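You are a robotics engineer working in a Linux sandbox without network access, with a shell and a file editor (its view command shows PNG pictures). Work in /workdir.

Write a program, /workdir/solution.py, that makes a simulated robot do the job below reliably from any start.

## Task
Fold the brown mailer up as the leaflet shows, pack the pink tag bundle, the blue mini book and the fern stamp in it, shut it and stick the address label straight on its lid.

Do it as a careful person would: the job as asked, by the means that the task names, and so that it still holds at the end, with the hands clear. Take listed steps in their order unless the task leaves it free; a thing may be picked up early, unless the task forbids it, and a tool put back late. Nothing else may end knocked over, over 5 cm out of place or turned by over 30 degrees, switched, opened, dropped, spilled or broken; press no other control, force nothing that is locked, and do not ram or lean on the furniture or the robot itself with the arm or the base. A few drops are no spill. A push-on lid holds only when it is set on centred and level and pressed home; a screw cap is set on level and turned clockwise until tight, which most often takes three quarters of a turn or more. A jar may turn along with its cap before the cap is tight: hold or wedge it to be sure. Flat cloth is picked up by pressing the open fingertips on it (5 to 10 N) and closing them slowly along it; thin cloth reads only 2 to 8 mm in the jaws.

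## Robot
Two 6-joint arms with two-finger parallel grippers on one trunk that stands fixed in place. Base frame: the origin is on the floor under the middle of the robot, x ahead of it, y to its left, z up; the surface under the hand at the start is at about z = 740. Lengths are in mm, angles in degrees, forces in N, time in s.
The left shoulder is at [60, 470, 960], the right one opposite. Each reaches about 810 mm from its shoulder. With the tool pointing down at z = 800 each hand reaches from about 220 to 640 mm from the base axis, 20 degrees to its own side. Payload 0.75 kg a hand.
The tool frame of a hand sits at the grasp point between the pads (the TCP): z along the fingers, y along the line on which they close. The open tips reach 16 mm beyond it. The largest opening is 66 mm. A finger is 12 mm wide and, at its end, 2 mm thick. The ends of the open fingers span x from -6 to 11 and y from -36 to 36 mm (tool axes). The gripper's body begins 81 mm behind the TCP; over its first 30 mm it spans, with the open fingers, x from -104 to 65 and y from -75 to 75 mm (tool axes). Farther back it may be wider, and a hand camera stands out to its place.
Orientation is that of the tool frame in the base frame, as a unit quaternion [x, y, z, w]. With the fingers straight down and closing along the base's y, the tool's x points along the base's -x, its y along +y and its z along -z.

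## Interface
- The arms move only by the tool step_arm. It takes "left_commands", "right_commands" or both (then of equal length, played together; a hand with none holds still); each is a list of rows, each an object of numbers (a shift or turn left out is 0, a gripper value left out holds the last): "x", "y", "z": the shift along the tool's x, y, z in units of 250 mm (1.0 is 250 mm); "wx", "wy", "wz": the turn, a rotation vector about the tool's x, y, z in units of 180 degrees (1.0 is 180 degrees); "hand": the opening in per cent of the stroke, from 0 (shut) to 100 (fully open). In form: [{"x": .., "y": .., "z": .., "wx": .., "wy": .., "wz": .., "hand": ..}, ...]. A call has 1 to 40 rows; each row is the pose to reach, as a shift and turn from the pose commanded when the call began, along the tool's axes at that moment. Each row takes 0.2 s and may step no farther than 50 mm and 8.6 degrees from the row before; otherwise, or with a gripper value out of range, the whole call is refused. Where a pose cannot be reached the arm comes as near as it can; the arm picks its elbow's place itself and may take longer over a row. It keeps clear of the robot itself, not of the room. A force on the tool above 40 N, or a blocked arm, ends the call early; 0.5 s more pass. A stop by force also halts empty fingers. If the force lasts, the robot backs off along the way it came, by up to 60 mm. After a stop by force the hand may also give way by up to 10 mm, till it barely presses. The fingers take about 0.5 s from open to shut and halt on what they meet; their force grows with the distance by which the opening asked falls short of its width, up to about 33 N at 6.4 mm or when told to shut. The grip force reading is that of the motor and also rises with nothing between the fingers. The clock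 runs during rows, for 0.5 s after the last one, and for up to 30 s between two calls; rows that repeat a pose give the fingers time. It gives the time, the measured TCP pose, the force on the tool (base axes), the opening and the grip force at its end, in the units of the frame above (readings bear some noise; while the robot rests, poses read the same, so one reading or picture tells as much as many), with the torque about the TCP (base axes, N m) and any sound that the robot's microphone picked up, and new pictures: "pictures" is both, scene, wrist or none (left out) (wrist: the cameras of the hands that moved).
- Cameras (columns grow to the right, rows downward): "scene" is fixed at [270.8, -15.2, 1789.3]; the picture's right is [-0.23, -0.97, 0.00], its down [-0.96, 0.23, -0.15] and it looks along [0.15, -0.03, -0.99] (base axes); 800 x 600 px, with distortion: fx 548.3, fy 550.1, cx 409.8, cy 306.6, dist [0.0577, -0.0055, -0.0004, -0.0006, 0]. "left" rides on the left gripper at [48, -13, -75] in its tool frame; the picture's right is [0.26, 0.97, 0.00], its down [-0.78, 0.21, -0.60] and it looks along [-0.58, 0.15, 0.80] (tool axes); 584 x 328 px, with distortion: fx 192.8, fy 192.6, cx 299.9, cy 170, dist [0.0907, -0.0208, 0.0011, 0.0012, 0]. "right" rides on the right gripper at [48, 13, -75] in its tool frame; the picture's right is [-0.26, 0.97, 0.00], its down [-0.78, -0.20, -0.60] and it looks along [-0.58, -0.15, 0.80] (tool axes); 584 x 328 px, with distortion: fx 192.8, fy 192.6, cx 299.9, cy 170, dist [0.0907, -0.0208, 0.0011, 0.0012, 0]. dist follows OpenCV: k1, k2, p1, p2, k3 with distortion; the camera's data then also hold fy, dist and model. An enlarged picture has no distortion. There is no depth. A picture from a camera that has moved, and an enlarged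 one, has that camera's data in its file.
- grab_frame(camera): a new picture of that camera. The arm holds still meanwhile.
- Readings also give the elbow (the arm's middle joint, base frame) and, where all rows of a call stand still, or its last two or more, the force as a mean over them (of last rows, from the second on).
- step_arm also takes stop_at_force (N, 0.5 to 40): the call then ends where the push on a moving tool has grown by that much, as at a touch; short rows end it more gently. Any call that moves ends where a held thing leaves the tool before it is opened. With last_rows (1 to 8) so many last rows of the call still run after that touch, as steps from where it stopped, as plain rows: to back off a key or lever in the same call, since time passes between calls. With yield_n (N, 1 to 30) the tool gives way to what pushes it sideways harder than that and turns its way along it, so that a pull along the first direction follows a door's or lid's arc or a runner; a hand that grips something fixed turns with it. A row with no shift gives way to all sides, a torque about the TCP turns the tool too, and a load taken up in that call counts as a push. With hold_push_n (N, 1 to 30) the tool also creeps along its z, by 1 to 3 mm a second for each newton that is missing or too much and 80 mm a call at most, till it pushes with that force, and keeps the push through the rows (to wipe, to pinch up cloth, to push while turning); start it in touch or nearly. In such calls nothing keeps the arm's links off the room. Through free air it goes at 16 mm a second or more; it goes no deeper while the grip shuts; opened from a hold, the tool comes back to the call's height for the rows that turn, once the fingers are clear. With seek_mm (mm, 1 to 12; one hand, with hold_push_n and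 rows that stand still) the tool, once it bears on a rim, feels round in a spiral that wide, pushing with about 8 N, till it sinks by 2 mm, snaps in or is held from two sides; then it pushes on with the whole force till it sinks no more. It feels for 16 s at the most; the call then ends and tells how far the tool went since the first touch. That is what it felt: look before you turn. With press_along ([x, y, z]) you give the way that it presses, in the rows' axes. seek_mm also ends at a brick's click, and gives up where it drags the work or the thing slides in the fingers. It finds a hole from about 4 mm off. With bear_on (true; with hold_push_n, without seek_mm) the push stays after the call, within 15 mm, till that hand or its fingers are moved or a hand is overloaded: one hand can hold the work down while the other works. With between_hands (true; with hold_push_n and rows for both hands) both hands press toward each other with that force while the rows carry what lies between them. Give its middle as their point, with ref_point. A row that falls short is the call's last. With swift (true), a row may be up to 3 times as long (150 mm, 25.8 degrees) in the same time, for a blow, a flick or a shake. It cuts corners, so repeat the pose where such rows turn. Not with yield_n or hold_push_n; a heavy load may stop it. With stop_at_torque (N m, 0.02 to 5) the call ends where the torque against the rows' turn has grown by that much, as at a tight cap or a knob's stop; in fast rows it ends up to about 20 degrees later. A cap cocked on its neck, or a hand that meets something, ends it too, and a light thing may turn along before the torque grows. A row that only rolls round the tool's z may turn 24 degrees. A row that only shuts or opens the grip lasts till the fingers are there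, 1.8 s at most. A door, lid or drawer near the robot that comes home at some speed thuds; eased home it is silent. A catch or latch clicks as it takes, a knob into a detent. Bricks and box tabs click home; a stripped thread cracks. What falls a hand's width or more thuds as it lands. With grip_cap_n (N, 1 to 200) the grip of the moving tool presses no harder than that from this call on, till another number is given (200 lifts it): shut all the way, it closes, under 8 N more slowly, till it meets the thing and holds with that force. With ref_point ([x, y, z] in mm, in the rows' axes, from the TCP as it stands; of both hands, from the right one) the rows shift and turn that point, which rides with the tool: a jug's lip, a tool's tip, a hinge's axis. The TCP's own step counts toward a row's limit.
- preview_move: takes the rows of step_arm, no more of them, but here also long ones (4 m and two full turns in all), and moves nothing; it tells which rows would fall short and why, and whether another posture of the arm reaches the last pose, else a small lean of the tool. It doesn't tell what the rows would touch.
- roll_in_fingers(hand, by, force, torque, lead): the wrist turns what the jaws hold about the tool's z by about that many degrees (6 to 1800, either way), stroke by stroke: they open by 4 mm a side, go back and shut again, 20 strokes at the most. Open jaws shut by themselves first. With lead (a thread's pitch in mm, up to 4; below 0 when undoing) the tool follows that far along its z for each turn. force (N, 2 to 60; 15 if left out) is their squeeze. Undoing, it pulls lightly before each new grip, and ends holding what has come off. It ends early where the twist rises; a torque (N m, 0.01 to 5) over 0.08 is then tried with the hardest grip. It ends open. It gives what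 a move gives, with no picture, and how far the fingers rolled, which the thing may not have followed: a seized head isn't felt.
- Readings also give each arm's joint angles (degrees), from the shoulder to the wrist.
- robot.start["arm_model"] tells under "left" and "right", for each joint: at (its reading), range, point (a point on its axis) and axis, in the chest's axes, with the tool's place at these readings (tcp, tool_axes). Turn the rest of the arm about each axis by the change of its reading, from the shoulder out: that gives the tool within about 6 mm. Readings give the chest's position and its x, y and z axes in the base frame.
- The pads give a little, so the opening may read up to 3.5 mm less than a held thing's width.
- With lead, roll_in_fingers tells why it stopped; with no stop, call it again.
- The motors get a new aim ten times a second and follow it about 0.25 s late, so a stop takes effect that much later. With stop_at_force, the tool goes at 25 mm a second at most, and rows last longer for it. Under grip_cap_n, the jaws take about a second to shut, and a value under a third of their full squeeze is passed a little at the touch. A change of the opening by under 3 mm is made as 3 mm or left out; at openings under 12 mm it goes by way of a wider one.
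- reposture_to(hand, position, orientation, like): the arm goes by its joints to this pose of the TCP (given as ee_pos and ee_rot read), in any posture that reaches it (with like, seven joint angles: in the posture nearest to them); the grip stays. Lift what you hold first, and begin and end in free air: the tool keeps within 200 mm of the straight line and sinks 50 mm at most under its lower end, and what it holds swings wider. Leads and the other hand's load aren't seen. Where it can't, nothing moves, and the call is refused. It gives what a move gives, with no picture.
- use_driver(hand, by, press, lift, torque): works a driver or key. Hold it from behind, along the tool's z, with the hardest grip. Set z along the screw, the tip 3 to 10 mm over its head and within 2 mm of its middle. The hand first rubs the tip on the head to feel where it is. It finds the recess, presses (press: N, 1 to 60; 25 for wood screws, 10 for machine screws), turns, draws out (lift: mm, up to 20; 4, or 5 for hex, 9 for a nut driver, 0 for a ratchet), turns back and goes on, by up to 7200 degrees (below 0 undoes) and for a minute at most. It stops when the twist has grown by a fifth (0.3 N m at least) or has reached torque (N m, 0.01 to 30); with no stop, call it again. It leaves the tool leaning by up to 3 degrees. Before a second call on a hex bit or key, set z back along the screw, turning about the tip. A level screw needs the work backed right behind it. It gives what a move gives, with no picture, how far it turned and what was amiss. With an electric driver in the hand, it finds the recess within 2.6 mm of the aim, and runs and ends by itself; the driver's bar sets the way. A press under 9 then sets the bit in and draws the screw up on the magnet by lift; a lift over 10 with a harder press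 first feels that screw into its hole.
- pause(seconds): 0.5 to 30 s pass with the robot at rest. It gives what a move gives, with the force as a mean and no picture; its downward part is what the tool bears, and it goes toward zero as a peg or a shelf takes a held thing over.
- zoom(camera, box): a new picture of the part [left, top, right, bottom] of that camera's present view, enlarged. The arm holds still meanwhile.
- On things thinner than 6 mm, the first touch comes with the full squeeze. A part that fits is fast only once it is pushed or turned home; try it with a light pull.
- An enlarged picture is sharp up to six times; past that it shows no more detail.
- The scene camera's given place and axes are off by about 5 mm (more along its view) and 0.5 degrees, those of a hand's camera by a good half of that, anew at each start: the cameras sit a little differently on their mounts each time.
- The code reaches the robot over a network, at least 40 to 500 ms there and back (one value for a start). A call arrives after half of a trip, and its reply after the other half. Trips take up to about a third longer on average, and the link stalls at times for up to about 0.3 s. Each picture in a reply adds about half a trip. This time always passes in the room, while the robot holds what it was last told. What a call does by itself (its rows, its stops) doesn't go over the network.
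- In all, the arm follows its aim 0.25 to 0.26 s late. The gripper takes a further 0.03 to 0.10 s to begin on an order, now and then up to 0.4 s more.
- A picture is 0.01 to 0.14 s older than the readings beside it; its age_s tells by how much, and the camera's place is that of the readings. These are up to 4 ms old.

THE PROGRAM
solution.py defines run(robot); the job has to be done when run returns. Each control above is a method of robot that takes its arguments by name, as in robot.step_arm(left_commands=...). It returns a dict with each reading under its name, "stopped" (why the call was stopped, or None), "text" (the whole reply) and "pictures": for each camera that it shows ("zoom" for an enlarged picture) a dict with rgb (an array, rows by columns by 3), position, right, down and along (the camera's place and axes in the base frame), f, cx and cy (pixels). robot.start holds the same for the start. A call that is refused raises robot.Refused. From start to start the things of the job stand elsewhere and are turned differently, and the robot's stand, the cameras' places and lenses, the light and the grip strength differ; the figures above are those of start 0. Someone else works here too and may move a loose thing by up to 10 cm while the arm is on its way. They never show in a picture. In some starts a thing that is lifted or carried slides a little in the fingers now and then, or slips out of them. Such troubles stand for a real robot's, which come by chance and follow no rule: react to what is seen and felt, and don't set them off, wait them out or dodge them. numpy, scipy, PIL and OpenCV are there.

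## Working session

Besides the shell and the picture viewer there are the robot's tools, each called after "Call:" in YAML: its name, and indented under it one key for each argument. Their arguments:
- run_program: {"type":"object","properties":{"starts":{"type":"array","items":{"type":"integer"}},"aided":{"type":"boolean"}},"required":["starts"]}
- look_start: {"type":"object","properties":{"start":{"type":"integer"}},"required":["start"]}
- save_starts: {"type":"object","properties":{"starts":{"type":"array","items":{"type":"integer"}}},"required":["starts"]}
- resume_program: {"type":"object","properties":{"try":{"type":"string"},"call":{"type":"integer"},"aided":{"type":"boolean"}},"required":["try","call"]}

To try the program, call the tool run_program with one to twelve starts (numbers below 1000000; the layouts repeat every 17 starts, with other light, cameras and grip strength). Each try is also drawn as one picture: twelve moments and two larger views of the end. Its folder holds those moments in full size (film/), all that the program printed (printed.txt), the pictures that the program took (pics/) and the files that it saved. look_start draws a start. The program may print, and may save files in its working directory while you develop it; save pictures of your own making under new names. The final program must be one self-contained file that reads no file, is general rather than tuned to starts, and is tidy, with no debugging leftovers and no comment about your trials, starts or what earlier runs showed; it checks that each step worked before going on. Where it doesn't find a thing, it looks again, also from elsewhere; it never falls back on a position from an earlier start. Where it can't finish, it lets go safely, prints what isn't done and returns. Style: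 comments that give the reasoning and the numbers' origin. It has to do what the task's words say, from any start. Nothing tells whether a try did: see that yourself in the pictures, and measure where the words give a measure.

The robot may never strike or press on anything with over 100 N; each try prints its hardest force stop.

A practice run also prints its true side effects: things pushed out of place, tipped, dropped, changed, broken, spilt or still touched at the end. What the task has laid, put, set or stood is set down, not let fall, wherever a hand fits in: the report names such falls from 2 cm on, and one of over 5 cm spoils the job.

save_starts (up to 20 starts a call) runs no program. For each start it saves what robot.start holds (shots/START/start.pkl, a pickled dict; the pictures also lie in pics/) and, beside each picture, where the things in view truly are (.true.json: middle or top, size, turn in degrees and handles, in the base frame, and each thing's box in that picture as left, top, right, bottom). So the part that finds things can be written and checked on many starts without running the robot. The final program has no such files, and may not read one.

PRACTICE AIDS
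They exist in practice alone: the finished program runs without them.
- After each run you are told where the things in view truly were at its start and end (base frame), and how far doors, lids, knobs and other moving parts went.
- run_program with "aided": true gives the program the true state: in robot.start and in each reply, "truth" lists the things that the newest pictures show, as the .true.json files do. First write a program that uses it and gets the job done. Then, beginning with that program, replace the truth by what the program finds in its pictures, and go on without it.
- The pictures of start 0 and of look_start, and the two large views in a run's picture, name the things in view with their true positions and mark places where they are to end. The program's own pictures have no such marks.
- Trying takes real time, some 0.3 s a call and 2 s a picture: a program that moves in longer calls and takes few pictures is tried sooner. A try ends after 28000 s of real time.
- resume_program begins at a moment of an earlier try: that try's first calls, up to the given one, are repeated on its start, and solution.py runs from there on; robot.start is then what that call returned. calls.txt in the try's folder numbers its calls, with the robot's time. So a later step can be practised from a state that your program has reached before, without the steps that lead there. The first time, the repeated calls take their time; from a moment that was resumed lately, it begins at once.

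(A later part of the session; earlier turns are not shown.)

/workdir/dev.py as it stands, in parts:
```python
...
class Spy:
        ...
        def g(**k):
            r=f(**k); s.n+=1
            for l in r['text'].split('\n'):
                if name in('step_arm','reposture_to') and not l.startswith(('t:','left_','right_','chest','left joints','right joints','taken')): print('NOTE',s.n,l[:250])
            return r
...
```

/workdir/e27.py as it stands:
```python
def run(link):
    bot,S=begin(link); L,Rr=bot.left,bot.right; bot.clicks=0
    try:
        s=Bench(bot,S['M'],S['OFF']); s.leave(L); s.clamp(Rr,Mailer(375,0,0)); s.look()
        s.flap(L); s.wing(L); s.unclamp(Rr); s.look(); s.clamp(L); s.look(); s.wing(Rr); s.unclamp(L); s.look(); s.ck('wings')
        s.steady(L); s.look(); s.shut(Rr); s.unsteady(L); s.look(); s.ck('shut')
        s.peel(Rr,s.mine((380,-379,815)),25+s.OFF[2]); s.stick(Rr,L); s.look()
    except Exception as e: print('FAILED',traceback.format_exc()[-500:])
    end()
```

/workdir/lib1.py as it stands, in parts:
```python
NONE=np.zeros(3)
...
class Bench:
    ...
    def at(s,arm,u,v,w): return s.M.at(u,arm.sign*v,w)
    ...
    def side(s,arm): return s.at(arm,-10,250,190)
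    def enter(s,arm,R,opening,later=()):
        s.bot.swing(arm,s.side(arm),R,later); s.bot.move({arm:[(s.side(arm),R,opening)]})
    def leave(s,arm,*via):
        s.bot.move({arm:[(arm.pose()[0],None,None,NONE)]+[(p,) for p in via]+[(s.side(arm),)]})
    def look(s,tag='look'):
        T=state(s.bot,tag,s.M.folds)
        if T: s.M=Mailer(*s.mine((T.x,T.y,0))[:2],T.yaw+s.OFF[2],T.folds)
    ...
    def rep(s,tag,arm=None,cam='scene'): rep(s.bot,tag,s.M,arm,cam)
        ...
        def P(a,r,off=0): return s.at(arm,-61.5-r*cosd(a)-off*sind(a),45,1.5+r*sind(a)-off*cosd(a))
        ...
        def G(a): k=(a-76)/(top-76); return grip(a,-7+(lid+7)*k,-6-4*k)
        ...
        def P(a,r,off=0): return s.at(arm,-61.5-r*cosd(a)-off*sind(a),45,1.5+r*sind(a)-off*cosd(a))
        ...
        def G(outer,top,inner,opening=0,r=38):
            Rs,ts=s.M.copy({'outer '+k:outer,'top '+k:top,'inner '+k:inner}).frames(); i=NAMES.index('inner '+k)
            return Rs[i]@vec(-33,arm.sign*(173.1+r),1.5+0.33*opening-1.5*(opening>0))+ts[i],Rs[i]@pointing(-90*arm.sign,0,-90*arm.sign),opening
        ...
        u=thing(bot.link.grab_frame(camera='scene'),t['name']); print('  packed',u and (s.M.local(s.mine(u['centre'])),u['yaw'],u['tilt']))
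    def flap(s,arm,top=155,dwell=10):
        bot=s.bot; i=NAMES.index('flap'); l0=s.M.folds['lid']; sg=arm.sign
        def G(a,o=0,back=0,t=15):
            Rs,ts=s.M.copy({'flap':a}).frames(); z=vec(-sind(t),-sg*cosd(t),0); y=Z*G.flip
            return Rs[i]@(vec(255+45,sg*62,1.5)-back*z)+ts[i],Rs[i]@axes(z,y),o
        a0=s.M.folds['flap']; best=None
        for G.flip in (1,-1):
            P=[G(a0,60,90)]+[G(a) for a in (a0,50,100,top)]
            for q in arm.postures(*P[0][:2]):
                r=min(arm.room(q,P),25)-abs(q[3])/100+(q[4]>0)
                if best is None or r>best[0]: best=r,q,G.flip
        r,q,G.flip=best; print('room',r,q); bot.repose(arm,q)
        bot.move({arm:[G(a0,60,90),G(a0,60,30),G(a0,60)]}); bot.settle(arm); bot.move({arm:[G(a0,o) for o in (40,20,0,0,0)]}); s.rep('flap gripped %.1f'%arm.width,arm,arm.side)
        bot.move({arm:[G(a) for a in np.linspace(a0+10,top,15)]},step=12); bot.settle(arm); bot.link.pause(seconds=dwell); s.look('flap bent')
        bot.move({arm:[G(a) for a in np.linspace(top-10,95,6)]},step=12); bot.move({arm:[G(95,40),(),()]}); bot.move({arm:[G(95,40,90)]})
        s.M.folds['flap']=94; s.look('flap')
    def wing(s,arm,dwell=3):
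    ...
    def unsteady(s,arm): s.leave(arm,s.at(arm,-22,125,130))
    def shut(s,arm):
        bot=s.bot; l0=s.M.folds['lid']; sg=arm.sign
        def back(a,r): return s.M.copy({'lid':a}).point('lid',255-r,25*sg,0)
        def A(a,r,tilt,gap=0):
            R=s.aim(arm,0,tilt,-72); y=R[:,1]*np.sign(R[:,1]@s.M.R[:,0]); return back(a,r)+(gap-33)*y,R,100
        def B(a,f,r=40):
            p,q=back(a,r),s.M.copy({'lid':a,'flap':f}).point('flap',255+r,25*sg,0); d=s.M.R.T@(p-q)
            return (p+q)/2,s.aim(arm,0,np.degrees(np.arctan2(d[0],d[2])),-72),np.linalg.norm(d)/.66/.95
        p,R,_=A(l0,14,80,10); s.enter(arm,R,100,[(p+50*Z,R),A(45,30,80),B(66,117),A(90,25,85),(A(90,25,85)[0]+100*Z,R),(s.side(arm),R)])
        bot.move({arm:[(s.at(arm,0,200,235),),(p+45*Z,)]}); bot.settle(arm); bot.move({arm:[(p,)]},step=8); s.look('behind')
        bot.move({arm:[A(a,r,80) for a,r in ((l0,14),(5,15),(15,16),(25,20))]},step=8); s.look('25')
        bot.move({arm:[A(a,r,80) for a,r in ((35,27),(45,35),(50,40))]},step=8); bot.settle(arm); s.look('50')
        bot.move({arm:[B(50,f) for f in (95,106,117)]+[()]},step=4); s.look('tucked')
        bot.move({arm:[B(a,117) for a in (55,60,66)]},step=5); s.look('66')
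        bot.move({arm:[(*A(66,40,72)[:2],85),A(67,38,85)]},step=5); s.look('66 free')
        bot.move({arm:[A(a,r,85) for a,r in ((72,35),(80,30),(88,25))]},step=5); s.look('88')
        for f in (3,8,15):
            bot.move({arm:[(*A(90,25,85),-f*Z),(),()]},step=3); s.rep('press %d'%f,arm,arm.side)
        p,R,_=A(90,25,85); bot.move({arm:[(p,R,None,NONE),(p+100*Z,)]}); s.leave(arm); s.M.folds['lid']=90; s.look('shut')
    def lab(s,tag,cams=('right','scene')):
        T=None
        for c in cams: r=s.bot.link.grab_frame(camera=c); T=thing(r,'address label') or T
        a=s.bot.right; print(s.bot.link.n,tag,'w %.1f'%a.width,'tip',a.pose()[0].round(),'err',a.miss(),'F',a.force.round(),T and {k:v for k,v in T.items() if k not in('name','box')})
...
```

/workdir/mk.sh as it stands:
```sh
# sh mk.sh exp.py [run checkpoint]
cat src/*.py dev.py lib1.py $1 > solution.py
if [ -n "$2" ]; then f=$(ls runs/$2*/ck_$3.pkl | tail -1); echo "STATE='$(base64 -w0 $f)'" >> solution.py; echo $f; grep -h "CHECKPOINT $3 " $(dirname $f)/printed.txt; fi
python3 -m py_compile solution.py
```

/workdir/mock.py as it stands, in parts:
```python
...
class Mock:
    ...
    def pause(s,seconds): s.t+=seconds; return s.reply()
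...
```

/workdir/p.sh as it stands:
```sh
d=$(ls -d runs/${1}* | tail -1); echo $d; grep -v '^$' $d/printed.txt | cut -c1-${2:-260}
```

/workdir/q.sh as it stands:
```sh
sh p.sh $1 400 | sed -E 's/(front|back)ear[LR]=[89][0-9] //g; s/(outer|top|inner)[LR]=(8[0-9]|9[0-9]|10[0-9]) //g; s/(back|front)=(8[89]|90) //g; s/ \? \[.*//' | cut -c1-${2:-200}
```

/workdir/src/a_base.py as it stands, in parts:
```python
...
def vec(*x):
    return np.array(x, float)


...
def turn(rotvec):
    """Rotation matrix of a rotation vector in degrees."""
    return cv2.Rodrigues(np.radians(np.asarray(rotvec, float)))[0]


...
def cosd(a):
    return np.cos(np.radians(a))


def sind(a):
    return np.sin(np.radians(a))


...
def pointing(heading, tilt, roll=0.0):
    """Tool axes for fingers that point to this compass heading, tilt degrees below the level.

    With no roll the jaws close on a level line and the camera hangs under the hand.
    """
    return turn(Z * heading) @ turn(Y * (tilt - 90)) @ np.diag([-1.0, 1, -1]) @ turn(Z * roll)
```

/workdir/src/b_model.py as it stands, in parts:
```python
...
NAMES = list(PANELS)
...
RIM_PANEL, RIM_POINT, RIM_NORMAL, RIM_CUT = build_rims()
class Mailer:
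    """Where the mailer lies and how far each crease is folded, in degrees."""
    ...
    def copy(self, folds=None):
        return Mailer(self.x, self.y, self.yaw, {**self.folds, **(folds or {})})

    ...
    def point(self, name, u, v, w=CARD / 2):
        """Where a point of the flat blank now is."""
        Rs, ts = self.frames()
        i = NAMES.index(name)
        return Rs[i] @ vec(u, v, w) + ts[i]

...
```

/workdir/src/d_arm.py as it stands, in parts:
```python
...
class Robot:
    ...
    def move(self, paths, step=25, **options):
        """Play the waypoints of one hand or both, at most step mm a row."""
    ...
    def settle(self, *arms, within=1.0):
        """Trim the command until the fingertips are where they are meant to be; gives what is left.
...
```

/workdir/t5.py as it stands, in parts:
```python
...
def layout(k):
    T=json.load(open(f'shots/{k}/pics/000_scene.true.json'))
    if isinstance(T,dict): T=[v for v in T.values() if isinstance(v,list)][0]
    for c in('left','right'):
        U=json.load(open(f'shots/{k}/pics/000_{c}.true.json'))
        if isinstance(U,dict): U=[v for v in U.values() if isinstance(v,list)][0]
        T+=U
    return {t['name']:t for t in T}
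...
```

```bash
cd /workdir && python3 - <<'E'
s=open('lib1.py').read()
s=s.replace("def flap(s,arm,top=155,dwell=10)","def flap(s,arm,top=112,dwell=1)").replace("np.linspace(top-10,95,6)]},step=12); bot.move({arm:[G(95,40),(),()]}); bot.move({arm:[G(95,40,90)]})","np.linspace(top-10,62,6)]},step=12); bot.move({arm:[G(62,40),(),()]}); bot.move({arm:[G(62,40,90)]})").replace("bot.link.pause(seconds=dwell); s.look('flap bent')","s.rep('flap bent')").replace("s.M.folds['flap']=94","s.M.folds['flap']=58")
a=s.index("    def shut(s,arm"); b=s.index("    def lab(")
s=s[:a]+'''    def shut(s,arm):
        bot=s.bot; l0=s.M.folds['lid']; sg=arm.sign
        def lid(a,r,off=0): return s.M.copy({'lid':a}).point('lid',255-r,25*sg,-off)
        def flap(a,f,r): return s.M.copy({'lid':a,'flap':f}).point('flap',255+r,25*sg,0)
        def span(p,q):
            d=s.M.R.T@(p-q); return (p+q)/2,s.M.R@turn(Y*np.degrees(np.arctan2(-d[2],d[0])))@pointing(-90*sg,62),min(100,np.linalg.norm(d)/.66)
        def B(a,f,rl,rf=40,off=0): return span(lid(a,rl,off),flap(a,f,rf))
        def A(a,r,pitch): p=lid(a,r); return span(p,p-s.M.R@vec(66*cosd(pitch),0,66*sind(pitch)))
        first=B(l0,86,12,40,8); p,R,o=first
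        path=[B(10,88,15),B(25,90,22),B(40,92,32),B(48,96,38)]
        s.enter(arm,R,o,[(p+60*Z,R),first]+path+[B(66,116,40),A(90,25,5),(A(90,25,5)[0]+100*Z,R),(s.side(arm),R)])
        bot.move({arm:[(s.at(arm,0,200,250),),(p+55*Z,)]}); bot.settle(arm); bot.move({arm:[(p,)]},step=8); s.look('behind')
        bot.move({arm:path[:2]},step=8); s.look('25')
        bot.move({arm:path[2:]},step=8); bot.settle(arm); s.look('48')
        bot.move({arm:[B(50,f,40) for f in (106,116)]+[()]},step=4); s.rep('tucked',arm,arm.side)
        bot.move({arm:[B(a,116,40) for a in (55,60,66)]},step=5); s.rep('66',arm,arm.side)
        bot.move({arm:[B(66,100,40),A(67,38,8)]},step=5); s.look('66 free')
        bot.move({arm:[A(a,r,5) for a,r in ((72,35),(80,30),(88,25))]},step=5); s.look('88')
        bot.move({arm:[(*A(90,25,5),-8*Z),(),()]},step=3); s.rep('press',arm,arm.side)
        p,R,_=A(90,25,5); bot.move({arm:[(p,R,None,NONE),(p+100*Z,)]}); s.leave(arm); s.M.folds['lid']=90; s.look('shut')
'''+s[b:]
open('lib1.py','w').write(s)
E
sh mk.sh e27.py 043 packed; python3 mock.py 16 | grep -v '@332' | cut -c1-150 | grep -v 'tip \['
```

```text
runs/043_start16/ck_packed.pkl
CHECKPOINT packed call 759
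room 25.137980161175577 [ 15.4  21.6 100.3  86.2  69.5  67.6]
CHECKPOINT wings call 851
FAILED                     ~~~~~~^^^^
  File "solution.py", line 1041, in shut
    bot.move({arm:[(s.at(arm,0,200,250),),(p+55*Z,)]}); bot.settle(arm); bot.move({arm:[(p,)]},step=8); s.look('behind')
    ~~~~~~~~^^^^^^^^^^^^^^^^^^^^^^^^^^^^^^^^^^^^^^^^^^
  File "solution.py", line 438, in move
    rows = self.plan(paths, step)
  File "solution.py", line 431, in plan
    raise Failed('the %s hand cannot reach %s' % (arm.side, np.round(goal[arm][0])))
Failed: the right hand cannot reach [435. -25. 987.]

start 16 t 114 calls 102
```

```bash
cd /workdir && sed -i 's/@pointing(-90\*sg,62),min/@pointing(-90*sg,52),min/' lib1.py && sh mk.sh e27.py 043 packed; python3 mock.py 16 | grep -v '@332' | cut -c1-150 | grep -v 'tip \['
```

```text
runs/043_start16/ck_packed.pkl
CHECKPOINT packed call 759
room 25.137980161175577 [ 15.4  21.6 100.3  86.2  69.5  67.6]
CHECKPOINT wings call 851
MOCK call 877 right singular [  53.   20.  109. -130.  -11.   93.]
MOCK: joint jump right [  1.   0.   1.  48.   2. -49.]
MOCK: joint jump right [  1.   1.   1.  62.  -3. -63.]
MOCK: joint jump right [ -1.  -0.  -1. -62.   1.  64.]
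MOCK: joint jump right [ -1.  -0.  -1. -43.  -4.  45.]
CHECKPOINT shut call 897
room 24.23927827320489 [ -36.7    2.8  144.6 -113.2  -74.7  145.2] 90
start 16 t 209 calls 207
```

```bash
cd /workdir && sed -i 's/@pointing(-90\*sg,52),min/@pointing(-90*sg,66),min/; s/(s.at(arm,0,200,250),),(p+55\*Z,)/(s.at(arm,20,200,235),),(p+42*Z,)/; s/\[(p+60\*Z,R),first\]/[(p+42*Z,R),first]/' lib1.py && sed -i 's/Mailer(375,0,0)/Mailer(362,-10,0)/' e27.py && sh mk.sh e27.py 043 packed; python3 mock.py 16 | grep -v '@332' | cut -c1-150 | grep -v 'tip \['
```

```text
runs/043_start16/ck_packed.pkl
CHECKPOINT packed call 759
room 25.124887363278653 [ 17.3  20.1 102.8  87.5  67.8  66.7]
CHECKPOINT wings call 851
CHECKPOINT shut call 897
room 23.59062091300612 [ -36.7    2.8  144.6 -113.2  -74.7  145.2] 90
MOCK call 950 right platform [189. -63. 838.]
start 16 t 209 calls 207
```

Call:
resume_program:
  try: "043_start16"
  call: 759
  aided: true

```text
start 16: the program ran to its end; ended at 1440 s after 251 calls; force stops 0; side effects: none; picture: runs/047_start16/film.png
truly, at the start (base frame, mm): brown mailer middle [332.0, -29.0, 741.0], turned -87.0 degrees; pink tag bundle middle [447.0, 401.0, 748.0], turned -108.0 degrees; brown mailer inside top [336.0, -29.0, 743.0], turned -87.0 degrees; blue mini book middle [540.0, 340.0, 748.0], turned 75.0 degrees; fern stamp middle [297.0, 290.0, 748.0], turned -36.0 degrees; address label middle [380.0, -379.0, 815.0], turned -65.0 degrees; brown mailer back wall middle [430.0, -23.0, 741.0], turned to -0.0 degrees (shut 90.0, open 0.0); brown mailer front wall middle [234.0, -35.0, 741.0], turned to 0.0 degrees (shut 90.0, open 0.0); brown mailer right outer wall middle [339.0, -159.0, 741.0], turned to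 0.0 degrees (shut 90.0, open 0.0); brown mailer right back ear middle [435.0, -141.0, 741.0], turned to 0.0 degrees (shut 90.0, open 0.0); brown mailer right front ear middle [242.0, -152.0, 741.0], turned to -0.0 degrees (shut 90.0, open 0.0); brown mailer left outer wall middle [324.0, 101.0, 741.0], turned to 0.0 degrees (shut 90.0, open 0.0); brown mailer right wall top middle [342.0, -199.0, 741.0], turned to 0.0 degrees (shut 90.0, open 0.0); brown mailer left back ear middle [421.0, 94.0, 741.0], turned to 0.0 degrees (shut 90.0, open 0.0); brown mailer left front ear middle [228.0, 83.0, 741.0], turned to -0.0 degrees (shut 90.0, open 0.0); brown mailer lid middle [526.0, -18.0, 741.0], turned to -0.0 degrees (shut 90.0, open 0.0)
truly, at the end (base frame, mm): brown mailer middle [365.0, -11.0, 741.0], turned -89.0 degrees; address label middle [364.0, -36.0, 814.0], turned -89.0 degrees; brown mailer right wall top middle [367.0, -102.0, 815.0], turned to 80.6 degrees (shut 90.0, open 0.0); brown mailer right front ear middle [333.0, -102.0, 777.0], turned to 89.6 degrees (shut 90.0, open 0.0); brown mailer right outer wall middle [367.0, -105.0, 778.0], turned to 89.7 degrees (shut 90.0, open 0.0); brown mailer right inner wall middle [367.0, -98.0, 780.0], turned to 98.7 degrees (shut 90.0, open 0.0); brown mailer right lid wing middle [368.0, -88.0, 785.0], turned to 100.3 degrees (shut 90.0, open 0.0); brown mailer lid middle [366.0, -11.0, 812.0], turned to 91.5 degrees (shut 90.0, open 0.0); brown mailer front wall middle [303.0, -13.0, 778.0], turned to 89.4 degrees (shut 90.0, open 0.0); brown mailer tuck flap middle [306.0, -13.0, 777.0], turned to 88.1 degrees (shut 90.0, open 0.0); brown mailer left wall top middle [363.0, 79.0, 815.0], turned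 to 80.5 degrees (shut 90.0, open 0.0); brown mailer back wall middle [426.0, -10.0, 778.0], turned to 90.7 degrees (shut 90.0, open 0.0); brown mailer left outer wall middle [363.0, 82.0, 778.0], turned to 89.7 degrees (shut 90.0, open 0.0); label feeder middle [414.0, -363.0, 777.0], turned -65.0 degrees
truly, parts that move: brown mailer back wall turns from 90 (shut) to 0 (open) degrees: -0 at the start, -0 to 91 on the way, 90.7 at the end; brown mailer front wall turns from 90 (shut) to 0 (open) degrees: 0 at the start, 0 to 91 on the way, 89.4 at the end; brown mailer right outer wall turns from 90 (shut) to 0 (open) degrees: 0 at the start, 0 to 89.7 on the way, 89.7 at the end; brown mailer right back ear turns from 90 (shut) to 0 (open) degrees: 0 at the start, 0 to 89.6 on the way, 89.6 at the end; brown mailer right front ear turns from 90 (shut) to 0 (open) degrees: -0 at the start, -0 to 89.6 on the way, 89.6 at the end; brown mailer left outer wall turns from 90 (shut) to 0 (open) degrees: 0 at the start, 0 to 89.7 on the way, 89.7 at the end; brown mailer right wall top turns from 90 (shut) to 0 (open) degrees: 0 at the start, 0 to 80.6 on the way, 80.6 at the end; brown mailer left back ear turns from 90 (shut) to 0 (open) degrees: 0 at the start, 0 to 89.6 on the way, 89.6 at the end
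```

```bash
cd /workdir && sh q.sh 047 250 | sed -E "s/'size': \[60.0, 90.0, 0.0\], //; s/'(centre|yaw|tilt|foot_top_z)': //g; s/\.0\b//g" | cut -c1-170 | grep -v ' w 0 tip'; python3 - <<'E'
import cv2,glob
im=cv2.imread('runs/047_start16/film.png'); print(im.shape)
cv2.imwrite('view/g.png',im[im.shape[0]//2:])
E
```

```text
runs/047_start16
770 carried  tip [-93. -82.  52.] err [-0.6 -1.6 -0.4] F [ 4.  4. -2.] lid=-6 @364,-15,741 y0 t0
772 clamp 2.4  tip [-63. -40.  52.] err [-1.3 -3.7 -0.6] F [1. 4. 4.] lid=-6 @364,-16,742 y0 t0
775 look lid=-6 @364,-16 y0
room 25.115780484229347 [ 17.6  19.  104.5  88.4  66.8  66.1]
781 flap gripped 1.8  tip [ 78.  61. 240.] err [-2.4 -1.1  0.8] F [ 7. -4. -0.] lid=-4 @364,-16,742 y0 t0
786 flap bent  flap=111 lid=-5 @364,-17,742 y0 t0
792 flap lid=-5 @364,-17 y0
800 45  tip [ 59. 121. 133.] err [ 2.2  2.  -1.6] F [ 7. -0. -5.] back=91 front=91 wingL=39 @364,-17,744 y0 t3
803 45 front=91 back=91 wingL=39 @364,-17 y0
805 90  tip [ 50.  82. 136.] err [0.5 0.7 0.2] F [-5.  5.  2.] flap=62 lid=-4 wingL=92 @364,-17,742 y0 t0
809 135 lid=-8 flap=62 wingL=135 @364,-17 y0
812 pinched 7.9  tip [ 65.  40. 134.] err [-0.5 -2.5  0.2] F [-4.  3.  2.] flap=62 lid=-4 wingL=172 @364,-17,742 y0 t0
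818 wing L lid=-6 @364,-17 y0
824 look lid=-5 flap=62 wingL=101 @364,-18 y1
832 clamp 2.2  tip [-61.  41.  51.] err [ 0.3  4.6 -3. ] F [ 1. -3.  2.] lid=-6 wingL=101 @363,-16,742 y0 t0
835 look lid=-6 wingL=101 @363,-16 y0
843 45  tip [  58. -122.  133.] err [ 1.5 -2.5 -1.5] F [ 8.  0. -5.] front=91 wingL=101 wingR=40 @363,-15,744 y0 t3
846 45 front=91 back=91 wingL=101 wingR=40 @363,-15 y0
848 90  tip [ 49. -82. 133.] err [-0.6  0.5 -3. ] F [-5. -5.  2.] lid=-4 wingR=94 @364,-15,742 y0 t0
852 135 lid=-8 flap=61 wingR=133 @364,-15 y1
855 pinched 7.9  tip [ 64. -43. 131.] err [ 0.6  1.4 -2.6] F [-2. -2.  1.] flap=61 lid=-5 wingR=172 @364,-15,742 y1 t0
861 wing R lid=-11 wingL=101 @364,-15 y1
867 look back=92 lid=-14 wingL=101 wingR=100 @364,-14 y0
CHECKPOINT wings call 867
873 steady  tip [-24.  91.  76.] err [-1.8  0.2 -1.4] F [-0. -1. 11.] flap=61 lid=-6 wingL=101 @364,-14,742 y0 t0
876 look lid=-6 flap=61 wingL=101 @363,-14 y0
884 behind lid=-5 flap=80 wingL=101 wingR=100 @363,-14 y0
888 25 back=91 lid=22 flap=90 wingL=101 wingR=100 topR=78 @363,-14 y0
895 48 back=91 lid=49 flap=94 wingL=101 wingR=100 @363,-14 y0
897 tucked  tip [-29. -23. 119.] err [-6.4  1.9 -0.3] F [3. 4. 0.] back=91 flap=104 lid=55 wingL=101 wingR=100 @364,-14,741 y1 t0
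899 66  tip [-36. -22.  95.] err [-4.6  3.2  1. ] F [-1.  1.  4.] back=91 flap=106 front=91 lid=68 wingL=101 wingR=100 @365,-13,741 y1 t0
903 66 free back=91 lid=67 flap=105 wingL=100 wingR=100 @365,-13 y1
907 88 back=91 lid=88 flap=91 wingL=100 wingR=100 @365,-13 y1
909 press  tip [-67. -29.  71.] err [ 1.5 -3.6 -0.5] F [ 0. -3. 16.] back=91 flap=88 lid=91 wingL=100 wingR=100 @364,-13,741 y1 t0
914 shut back=91 lid=91 flap=88 wingL=100 wingR=100 @364,-13 y1
918 look back=91 lid=91 flap=88 wingL=100 @364,-14 y1
CHECKPOINT shut call 918
room 23.842452771545936 [ -36.7    2.8  144.6 -113.2  -74.7  145.2] 90
925 before w 29.7 tip [ 307. -410.  815.] err [0.3 0.3 0.3] F [-1.  2. -2.] {[380, -379, 815], -65, 0, [814, 816]}
931 around w 29.7 tip [ 351. -388.  815.] err [-1.   0.9 -0.3] F [1. 1. 2.] {[380, -379, 815], -65, 0, [814, 816]}
934 gripped w 4.4 tip [ 349. -388.  816.] err [-3.2  1.3  1.1] F [-0. -1.  5.] {[380, -379, 818], -65, 0, [815, 821]}
987 opened w 9.9 tip [330. -30. 823.] err [ 0.8  0.6 -0.8] F [-1.  0.  2.] {[365, -36, 819], -89, 2, [813, 826]}
990 out -40 w 9.9 tip [322. -30. 825.] err [ 0.5  1.1 -0.5] F [ 3.  5. -5.] {[364, -36, 818], -89, 2, [813, 823]}
993 out -50 w 9.9 tip [312. -30. 825.] err [ 0.2  1.1 -0.6] F [ 3.  4. -4.] {[364, -36, 815], -89, 2, [813, 816]}
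996 out -60 w 9.9 tip [301. -30. 825.] err [-0.   0.9 -0.1] F [ 3.  3. -4.] {[364, -36, 815], -89, 2, [813, 816]}
999 dab 0 w 9.9 tip [ 317. -160.  872.] err [1.  0.9 2.1] F [ 1.  3. -2.] {[364, -36, 815], -89, 2, [813, 816]}
1001 dab -20 w 9.9 tip [ 317. -160.  872.] err [1.  0.9 2.1] F [ 2.  4. -2.] {[364, -36, 814], -89, 2, [812, 816]}
1003 dab -38 w 9.9 tip [ 317. -160.  872.] err [1.  0.9 2.1] F [ 1.  4. -2.] {[364, -36, 814], -89, 2, [812, 816]}
1005 dab 38 w 9.9 tip [ 317. -160.  872.] err [1.  0.9 2.1] F [ 1.  3. -2.] {[364, -36, 814], -89, 2, [812, 816]}
1007 done w 9.9 tip [ 317. -160.  872.] err [1.  0.9 2.1] F [ 2.  4. -2.] {[364, -36, 814], -89, 2, [812, 816]}
1010 look back=91 lid=92 flap=88 wingR=100 @365,-11 y1
(1000, 1280, 3)
```

View /workdir/view/g.png

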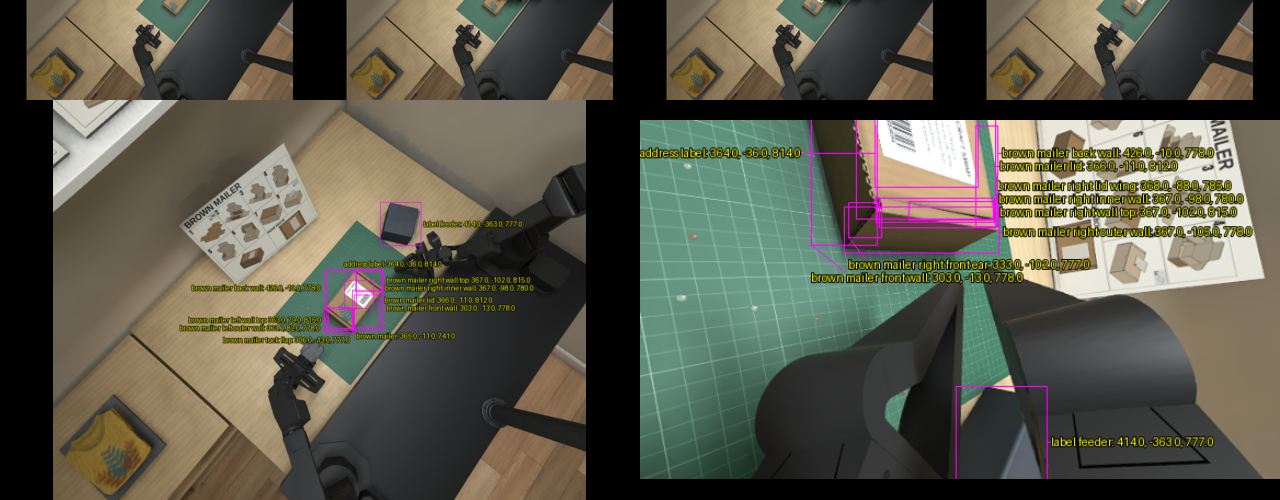

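```bash
cd /workdir
for i in 13 14 15 16 17 18 19 20 21 22 23 24 25; do echo "## e$i"; grep -v -e '^def run' -e 'try:' -e 'except' -e 'end()' -e 'begin(link)' e$i.py | cut -c1-220 | head -12; done
```

```text
## e13
        b=Bench(bot,S['M'],S['OFF']); arm=L
        R=b.aim(arm,0,82,-90); b.enter(arm,R,100)
        err=lambda a=L:(a.pose()[0]-a.pose(a.aim)[0])@b.M.R
        n=0
        for mode,push,down in (('slide',5,2),('fence',5,5),('slide',5,4),('fence',3,5),('slide',4,3),('fence',4,4)):
            R=b.aim(arm,0,82,-90); d=b.along(arm,1,0,0); e=b.at(arm,-134,28,0); rad=72.5; J=lambda p:jaw(p,R)
            tipf=lambda:arm.pose()[0]-(J(e)-e)
            pk=(lambda:peek(bot,L,tipf())) if n<2 else (lambda:None); n+=1
            b.hold(Rr,38,22,b.aim(Rr,-90,55,-90),force=14 if mode=='slide' else 7); h=Rr.pose(Rr.aim)[0]
            gap=7 if mode=='slide' else 5
            bot.move({arm:[(J(e-gap*d+70*Z),R,100),(J(e-gap*d+8*Z),)]}); bot.settle(arm)
            bot.move({arm:[(J(e-gap*d),None,None,-down*Z),()]},step=3); e0=err(); pk()
## e14
        b=Bench(bot,S['M'],S['OFF'])
        b.drag(Mailer(395,-15,0))
        b.front(L,Rr); save(bot,'front',M=b.M,OFF=b.OFF)
        b.drag(Mailer(300,-15,0)); save(bot,'B',M=b.M,OFF=b.OFF)
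        b.back(L,Rr); save(bot,'back',M=b.M,OFF=b.OFF)
## e15
        b=Bench(bot,S['M'],S['OFF']); b.M.folds.update(back=76,lid=-6,front=80); b.look()
        for arm,other in ((L,Rr),(Rr,L)):
            b.hold(other,-15,195,b.aim(other,-90,72,-90))
            for wall in ('front','back'): b.ear(arm,other,wall)
            b.unhold(other)
        b.look(); save(bot,'ears',M=b.M,OFF=b.OFF)
## e16
        b=Bench(bot,S['M'],S['OFF']); 
        b.back(L,Rr); save(bot,'back',M=b.M,OFF=b.OFF)
        b.hold(Rr,-10,115,b.aim(Rr,-90,86,180),force=10)
        b.back_ear(L); b.ear(L,'back'); b.ear(L,'front')
        b.unhold(Rr)
        b.look(); save(bot,'ears',M=b.M,OFF=b.OFF)
        b.strip(L,Rr); save(bot,'stripL',M=b.M,OFF=b.OFF)
## e17
        b=Bench(bot,S['M'],S['OFF'])
        b.strip(L,Rr); save(bot,'stripL',M=b.M,OFF=b.OFF)
## e18
        b=Bench(bot,S['M'],S['OFF']); 
        b.drag(Mailer(305,-10,4),(0,135),(-90,60))
        b.hold(Rr,-10,115,b.aim(Rr,-90,86,180),force=10)
        b.back_ear(L); b.ear(L,'back'); b.ear(L,'front')
        b.unhold(Rr)
        b.look(); b.ck('ears')
        b.strip(L,Rr); b.ck('stripL')
## e19
        b=Bench(bot,S['M'],S['OFF']); 
        b.strip(L,Rr,False); b.ck('stripL')
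## e20
        s=Bench(bot,S['M'],S['OFF']); arm=L
        p,R=arm.pose()[0],arm.pose(arm.aim)[1]
        bot.move({arm:[(p,R,0),(),(),(),()]},grip_cap_n=8); s.rep('cap %.1f'%arm.width,arm,'left')
        for dz,f in ((3,6),(6,10),(10,14),(14,16),(18,16)):
            bot.move({arm:[(p-dz*Z,R,0,-f*Z),(),()]},step=3); s.rep('down %.1f'%arm.width,arm,'left')
        p=arm.pose()[0]
        bot.move({arm:[(p,R,0,NONE),(),(),(),()]},grip_cap_n=200); s.rep('hard %.1f'%arm.width,arm,'left')
        bot.move({arm:[(p,R,50),(),()]}); s.rep('open',arm,'left'); s.leave(arm,p+90*Z); s.unhold(Rr)
        s.M.folds.update({'outer L':90,'top L':90,'inner L':90}); s.look('strip'); s.ck('stripL')
## e21
        s=Bench(bot,S['M'],S['OFF']); s.seat(L,Rr); s.ck('stripL')
## e22
        s=Bench(bot,S['M'],S['OFF'])
        s.hook(L,(-10,243.4),(0,-1),73,(-90,68,-90),48,(-12,62),(-90,84,180)); s.ck('hooked')
        s.hold(L,-12,120,s.aim(L,-90,86,180),force=10)
        s.ear(Rr,'front'); s.back_ear(Rr); s.ear(Rr,'back',keep=True); s.unhold(L); s.look(); s.ck('held')
        s.strip(L,Rr); s.drop(Rr); s.look(); s.ck('stripL')
## e23
def pinch(s,arm,tag,cap=10,downs=((3,8),(8,13),(13,17),(18,17))):
    bot=s.bot
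    def D(v,w,tilt,o):
        R=s.aim(arm,-90,tilt,-90); return s.at(arm,-33,v,w)+R[:,1]*np.sign(R[:,1]@s.along(arm,0,-1,0))*o*.33,R,o
    bot.move({arm:[D(96,48,89,30),D(91,48,89,0),(),(),(),()]},step=6,grip_cap_n=cap); s.rep(tag+' %.1f'%arm.width,arm,arm.side)
    p,R=arm.pose()[0],arm.pose(arm.aim)[1]
    for dz,f in downs:
        bot.move({arm:[(p-dz*Z,R,0,-f*Z),(),()]},step=3); s.rep('down %.1f'%arm.width,arm,arm.side)
    p=arm.pose()[0]
    bot.move({arm:[(p,R,0,NONE),()]}); bot.move({arm:[(p,R,34),(),()]},grip_cap_n=200); s.rep('open',arm,arm.side)
    bot.move({arm:[D(97,48,89,34)]})
    return SEEN.get('top L',0)>75
## e24
        s=Bench(bot,S['M'],S['OFF'])
        s.roll(L,Rr); s.look(); s.carry(L,Mailer(325,40,0)); s.unpinch(L); s.look(); s.ck('stripL')
        s.hook(Rr,(-10,243.4),(0,-1),73,(-90,68,-90),48,(-12,50),(-90,86,180)); s.ck('hookedR')
        s.hold(L,-25,50,s.aim(L,-90,86,180),force=12); s.look()
        s.strip(Rr,L); s.look(); s.carry(Rr,Mailer(350,20,0)); s.unpinch(Rr); s.look(); s.ck('box')
## e25
        s=Bench(bot,S['M'],S['OFF'])
        s.shift(L,Mailer(395,35,0)); level=0
        T={'pink tag bundle': {'name': 'pink tag bundle', 'centre': [447.0, 401.0, 748.0], 'yaw': -108.0, 'size': [95.0, 50.0, 16.0]}, 'blue mini book': {'name': 'blue mini book', 'centre': [540.0, 340.0, 748.0], 'yaw': 
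        for n in ('pink tag bundle','blue mini book','fern stamp'):
            s.pack(L,T[n],level); level+=T[n]['size'][2]
        s.look(); s.ck('packed')
        s.flap(L); s.ck('flap'); s.wing(L); s.wing(Rr); s.ck('wings'); s.shut(); s.ck('shut')
```

```bash
cd /workdir && cat > /tmp/t.py <<'E'
exec(open('k.py').read())
np.set_printoptions(precision=2)
for k in range(17):
    st=pickle.load(open(f'shots/{k}/start.pkl','rb')); p=st['pictures']['scene']
    print(k,np.round(p['position']),np.round(p['along'],2),np.round(p['right'],2),round(p['f']),st['chest position'],np.round(st['arm_model']['left']['point'][1]))
E
python3 /tmp/t.py; python3 t5.py
```

```text
0 [ 271.  -15. 1789.] [ 0.15 -0.03 -0.99] [-0.23 -0.97  0.  ] 548 [-0.1, 0.1, 960.0] [ 60. 470.   0.]
1 [ 286.   63. 1817.] [ 0.09 -0.03 -0.99] [-0.34 -0.94  0.  ] 468 [-0.1, 0.0, 960.0] [ 60. 470.   0.]
2 [  70.   44. 1792.] [ 0.32 -0.02 -0.95] [-0.06 -1.    0.  ] 616 [-0.0, -0.1, 959.9] [ 60. 470.   0.]
3 [  95.  -34. 2120.] [ 0.25  0.01 -0.97] [ 0.04 -1.    0.  ] 804 [-0.1, -0.1, 959.9] [ 60. 470.   0.]
4 [ 238.   99. 1852.] [ 0.18 -0.1  -0.98] [-0.48 -0.88  0.  ] 411 [0.1, -0.1, 960.0] [ 60. 470.   0.]
5 [ 270. -205. 1813.] [ 0.09  0.22 -0.97] [ 0.93 -0.36  0.  ] 552 [0.2, -0.1, 960.0] [ 60. 470.   0.]
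6 [-377. 1107. 1937.] [ 0.45 -0.63 -0.63] [-0.81 -0.59  0.  ] 804 [0.0, 0.2, 959.8] [ 60. 470.   0.]
7 [  80.  -24. 1827.] [ 0.33  0.01 -0.95] [ 0.03 -1.    0.  ] 611 [0.1, -0.1, 960.1] [ 60. 470.   0.]
8 [ -89. -142. 2055.] [ 0.36  0.13 -0.92] [ 0.35 -0.94  0.  ] 804 [-0.1, 0.1, 959.9] [ 60. 470.   0.]
9 [ 297. -388. 1776.] [ 0.11  0.29 -0.95] [ 0.93 -0.36  0.  ] 466 [0.1, -0.2, 960.0] [ 60. 470.   0.]
10 [ 342.  -12. 1813.] [ 0.08  0.01 -1.  ] [ 0.12 -0.99  0.  ] 545 [-0.0, 0.0, 960.0] [ 60. 470.   0.]
11 [ 254.   31. 1817.] [ 0.13  0.04 -0.99] [ 0.32 -0.95  0.  ] 562 [-0.3, 0.0, 959.9] [ 60. 470.   0.]
12 [ 272.   99. 1838.] [ 0.14 -0.09 -0.99] [-0.54 -0.84  0.  ] 426 [0.2, 0.2, 960.0] [ 60. 470.   0.]
13 [ 294.  181. 1792.] [ 0.13 -0.14 -0.98] [-0.73 -0.68  0.  ] 462 [-0.1, 0.1, 959.8] [ 60. 470.   0.]
14 [ -90.  133. 2125.] [ 0.32 -0.1  -0.94] [-0.29 -0.96  0.  ] 804 [-0.0, 0.1, 960.1] [ 60. 470.   0.]
15 [  94.   57. 1770.] [ 0.34 -0.05 -0.94] [-0.15 -0.99  0.  ] 583 [-0.1, 0.2, 959.9] [ 60. 470.   0.]
16 [ 288.  225. 1820.] [ 0.13 -0.16 -0.98] [-0.78 -0.63  0.  ] 435 [0.1, 0.3, 960.0] [ 60. 470.   0.]
```

View /workdir/view/g.png

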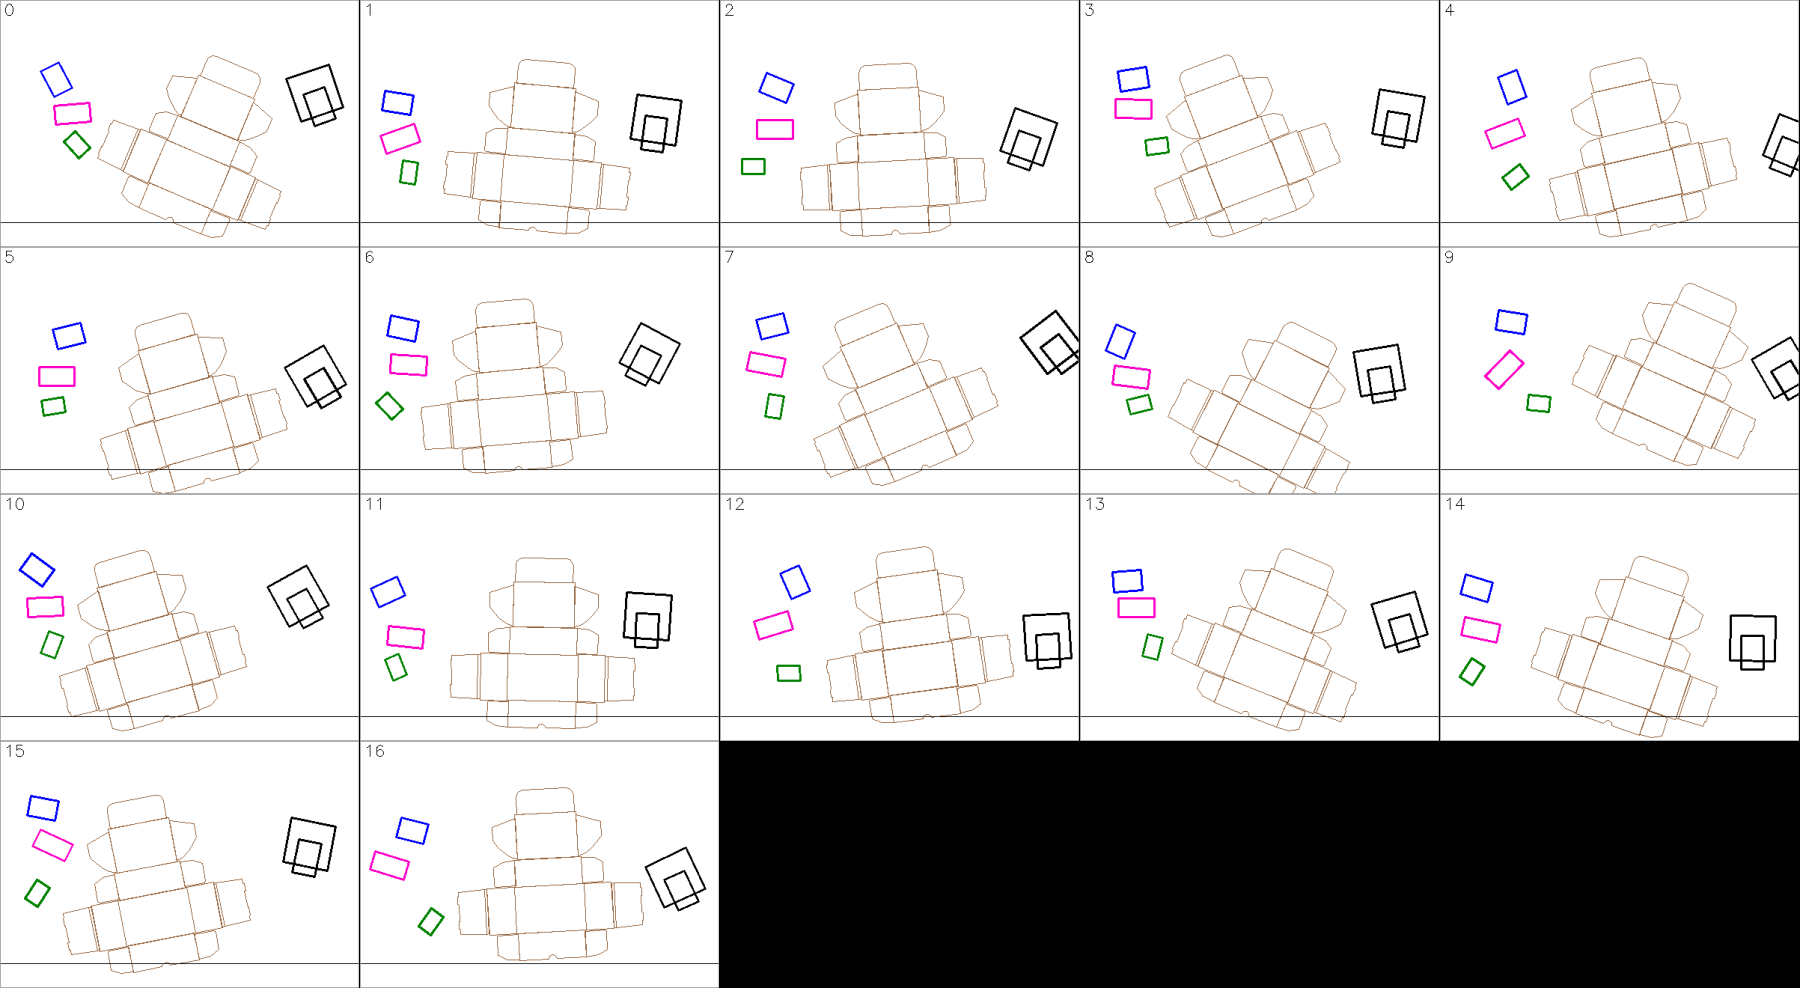

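```bash
cd /workdir && cat > /tmp/t.py <<'E'
exec(open('k.py').read())
def rects(k):
    T=layout(k); out=[]
    for n in('pink tag bundle','blue mini book','fern stamp'):
        t=T[n]; out.append((vec(*t['centre'][:2]),t['yaw'],vec(*t['size'][:2])/2,False))
    t=T['address label']; c=vec(*t['centre'][:2]); R=turn(Z*t['yaw'])[:2,:2]
    out.append((c,t['yaw'],vec(30,45),True)); out.append((c+R@vec(0,38),t['yaw'],vec(53,56),True)); return out
def gap(P,r):
    l=np.abs((P-r[0])@turn(Z*r[1])[:2,:2])-r[2]; return (np.linalg.norm(np.maximum(l,0),axis=1)+np.minimum(l.max(1),0)).min()
print({n:(t['size']) for n,t in layout(3).items() if 'mailer' not in n})
def pts(names): return RIM_POINT[np.isin(RIM_PANEL,[NAMES.index(n) for n in names])][:,:2]
g=lambda a,b,c,d:np.stack(np.meshgrid(np.linspace(a,b,5),np.linspace(c,d,9)),-1).reshape(-1,2)
strip=lambda s:['outer '+s,'inner '+s]
def room(M,rs,card,low,high):
    W=lambda P:P@M.R[:2,:2].T+vec(M.x,M.y)
    return min(gap(W(np.vstack([card,high if r[3] else low])),r) for r in rs)
none=np.zeros((0,2))
for k in range(17):
    rs=rects(k); out=[]
    for x,card,low,high in((395,pts(NAMES),none,none),(305,pts(NAMES),g(-55,10,246,290),none),(325,pts(NAMES),g(-55,10,246,290),none),(325,pts(NAMES),none,none),(325,pts(strip('R')+['bottom']),none,g(-60,15,-350,-246))):
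        ys=np.arange(-130,151,5); v=np.array([room(Mailer(x,y,0),rs,card,low,high) for y in ys]); ok=ys[v>=12]
        out.append('%4d..%4d'%(ok.min(),ok.max()) if len(ok) else '%4d (%3d)'%(ys[v.argmax()],v.max()))
    print('%2d'%k,' | '.join(out))
E
python3 /tmp/t.py
```

```text
{'pink tag bundle': [95.0, 50.0, 16.0], 'blue mini book': [76.0, 54.0, 16.0], 'fern stamp': [60.0, 40.0, 17.0], 'address label': [60.0, 90.0, 0.0]}
 0  -80.. -20 | -130..   5 | -130.. -20 | -130.. -20 | -130.. 130
 1   10..  60 |  -90..  25 |  -10..  20 |  -10..  65 |  -10.. 150
 2  -20..  25 |  -30..  60 |  -20..  60 |  -20.. 100 |   75.. 150
 3  -50.. -20 | -130..  -5 |  -90.. -15 |  -90.. -15 |  -90.. 135
 4 -130.. -10 | -130.. -60 | -130.. -60 | -130.. -15 |  -40.. 135
 5  -35..  20 |  -85..  45 |  -75..   0 |  -75..  45 |  -20.. 150
 6   30..  45 |  -70..  90 |  -70..  70 |  -70.. 105 | -130.. 150
 7 -130..  50 | -130..  15 | -130..  10 | -130..  50 | -130.. 150
 8   -5..  30 |  -45..  25 |  -20.. -10 |  -20..  25 |  -20.. 150
 9 -120.. -75 | -130.. -75 | -130..-115 | -130.. -75 | -130..  75
10  -30..  55 |  -85..  70 |  -85..  30 |  -85..  60 | -130.. 150
11   25..  50 |   -5..  50 |    5..  50 |    5..  50 |    5.. 150
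12  -80..  25 |  -85.. -40 |  -85.. -40 |  -85..   5 |   20.. 150
13  -60..   0 | -110..  10 |  -80.. -30 |  -80..   5 |  -80.. 150
14  -40..  60 |  -40..  55 |  -40..  55 |  -40..  70 |   65.. 150
15  -30..  55 | -130.. 105 | -130..  75 | -130..  95 | -130.. 150
16  -30..  30 |  -70.. -45 |  -60.. -45 |  -60..   0 |   25.. 150
```

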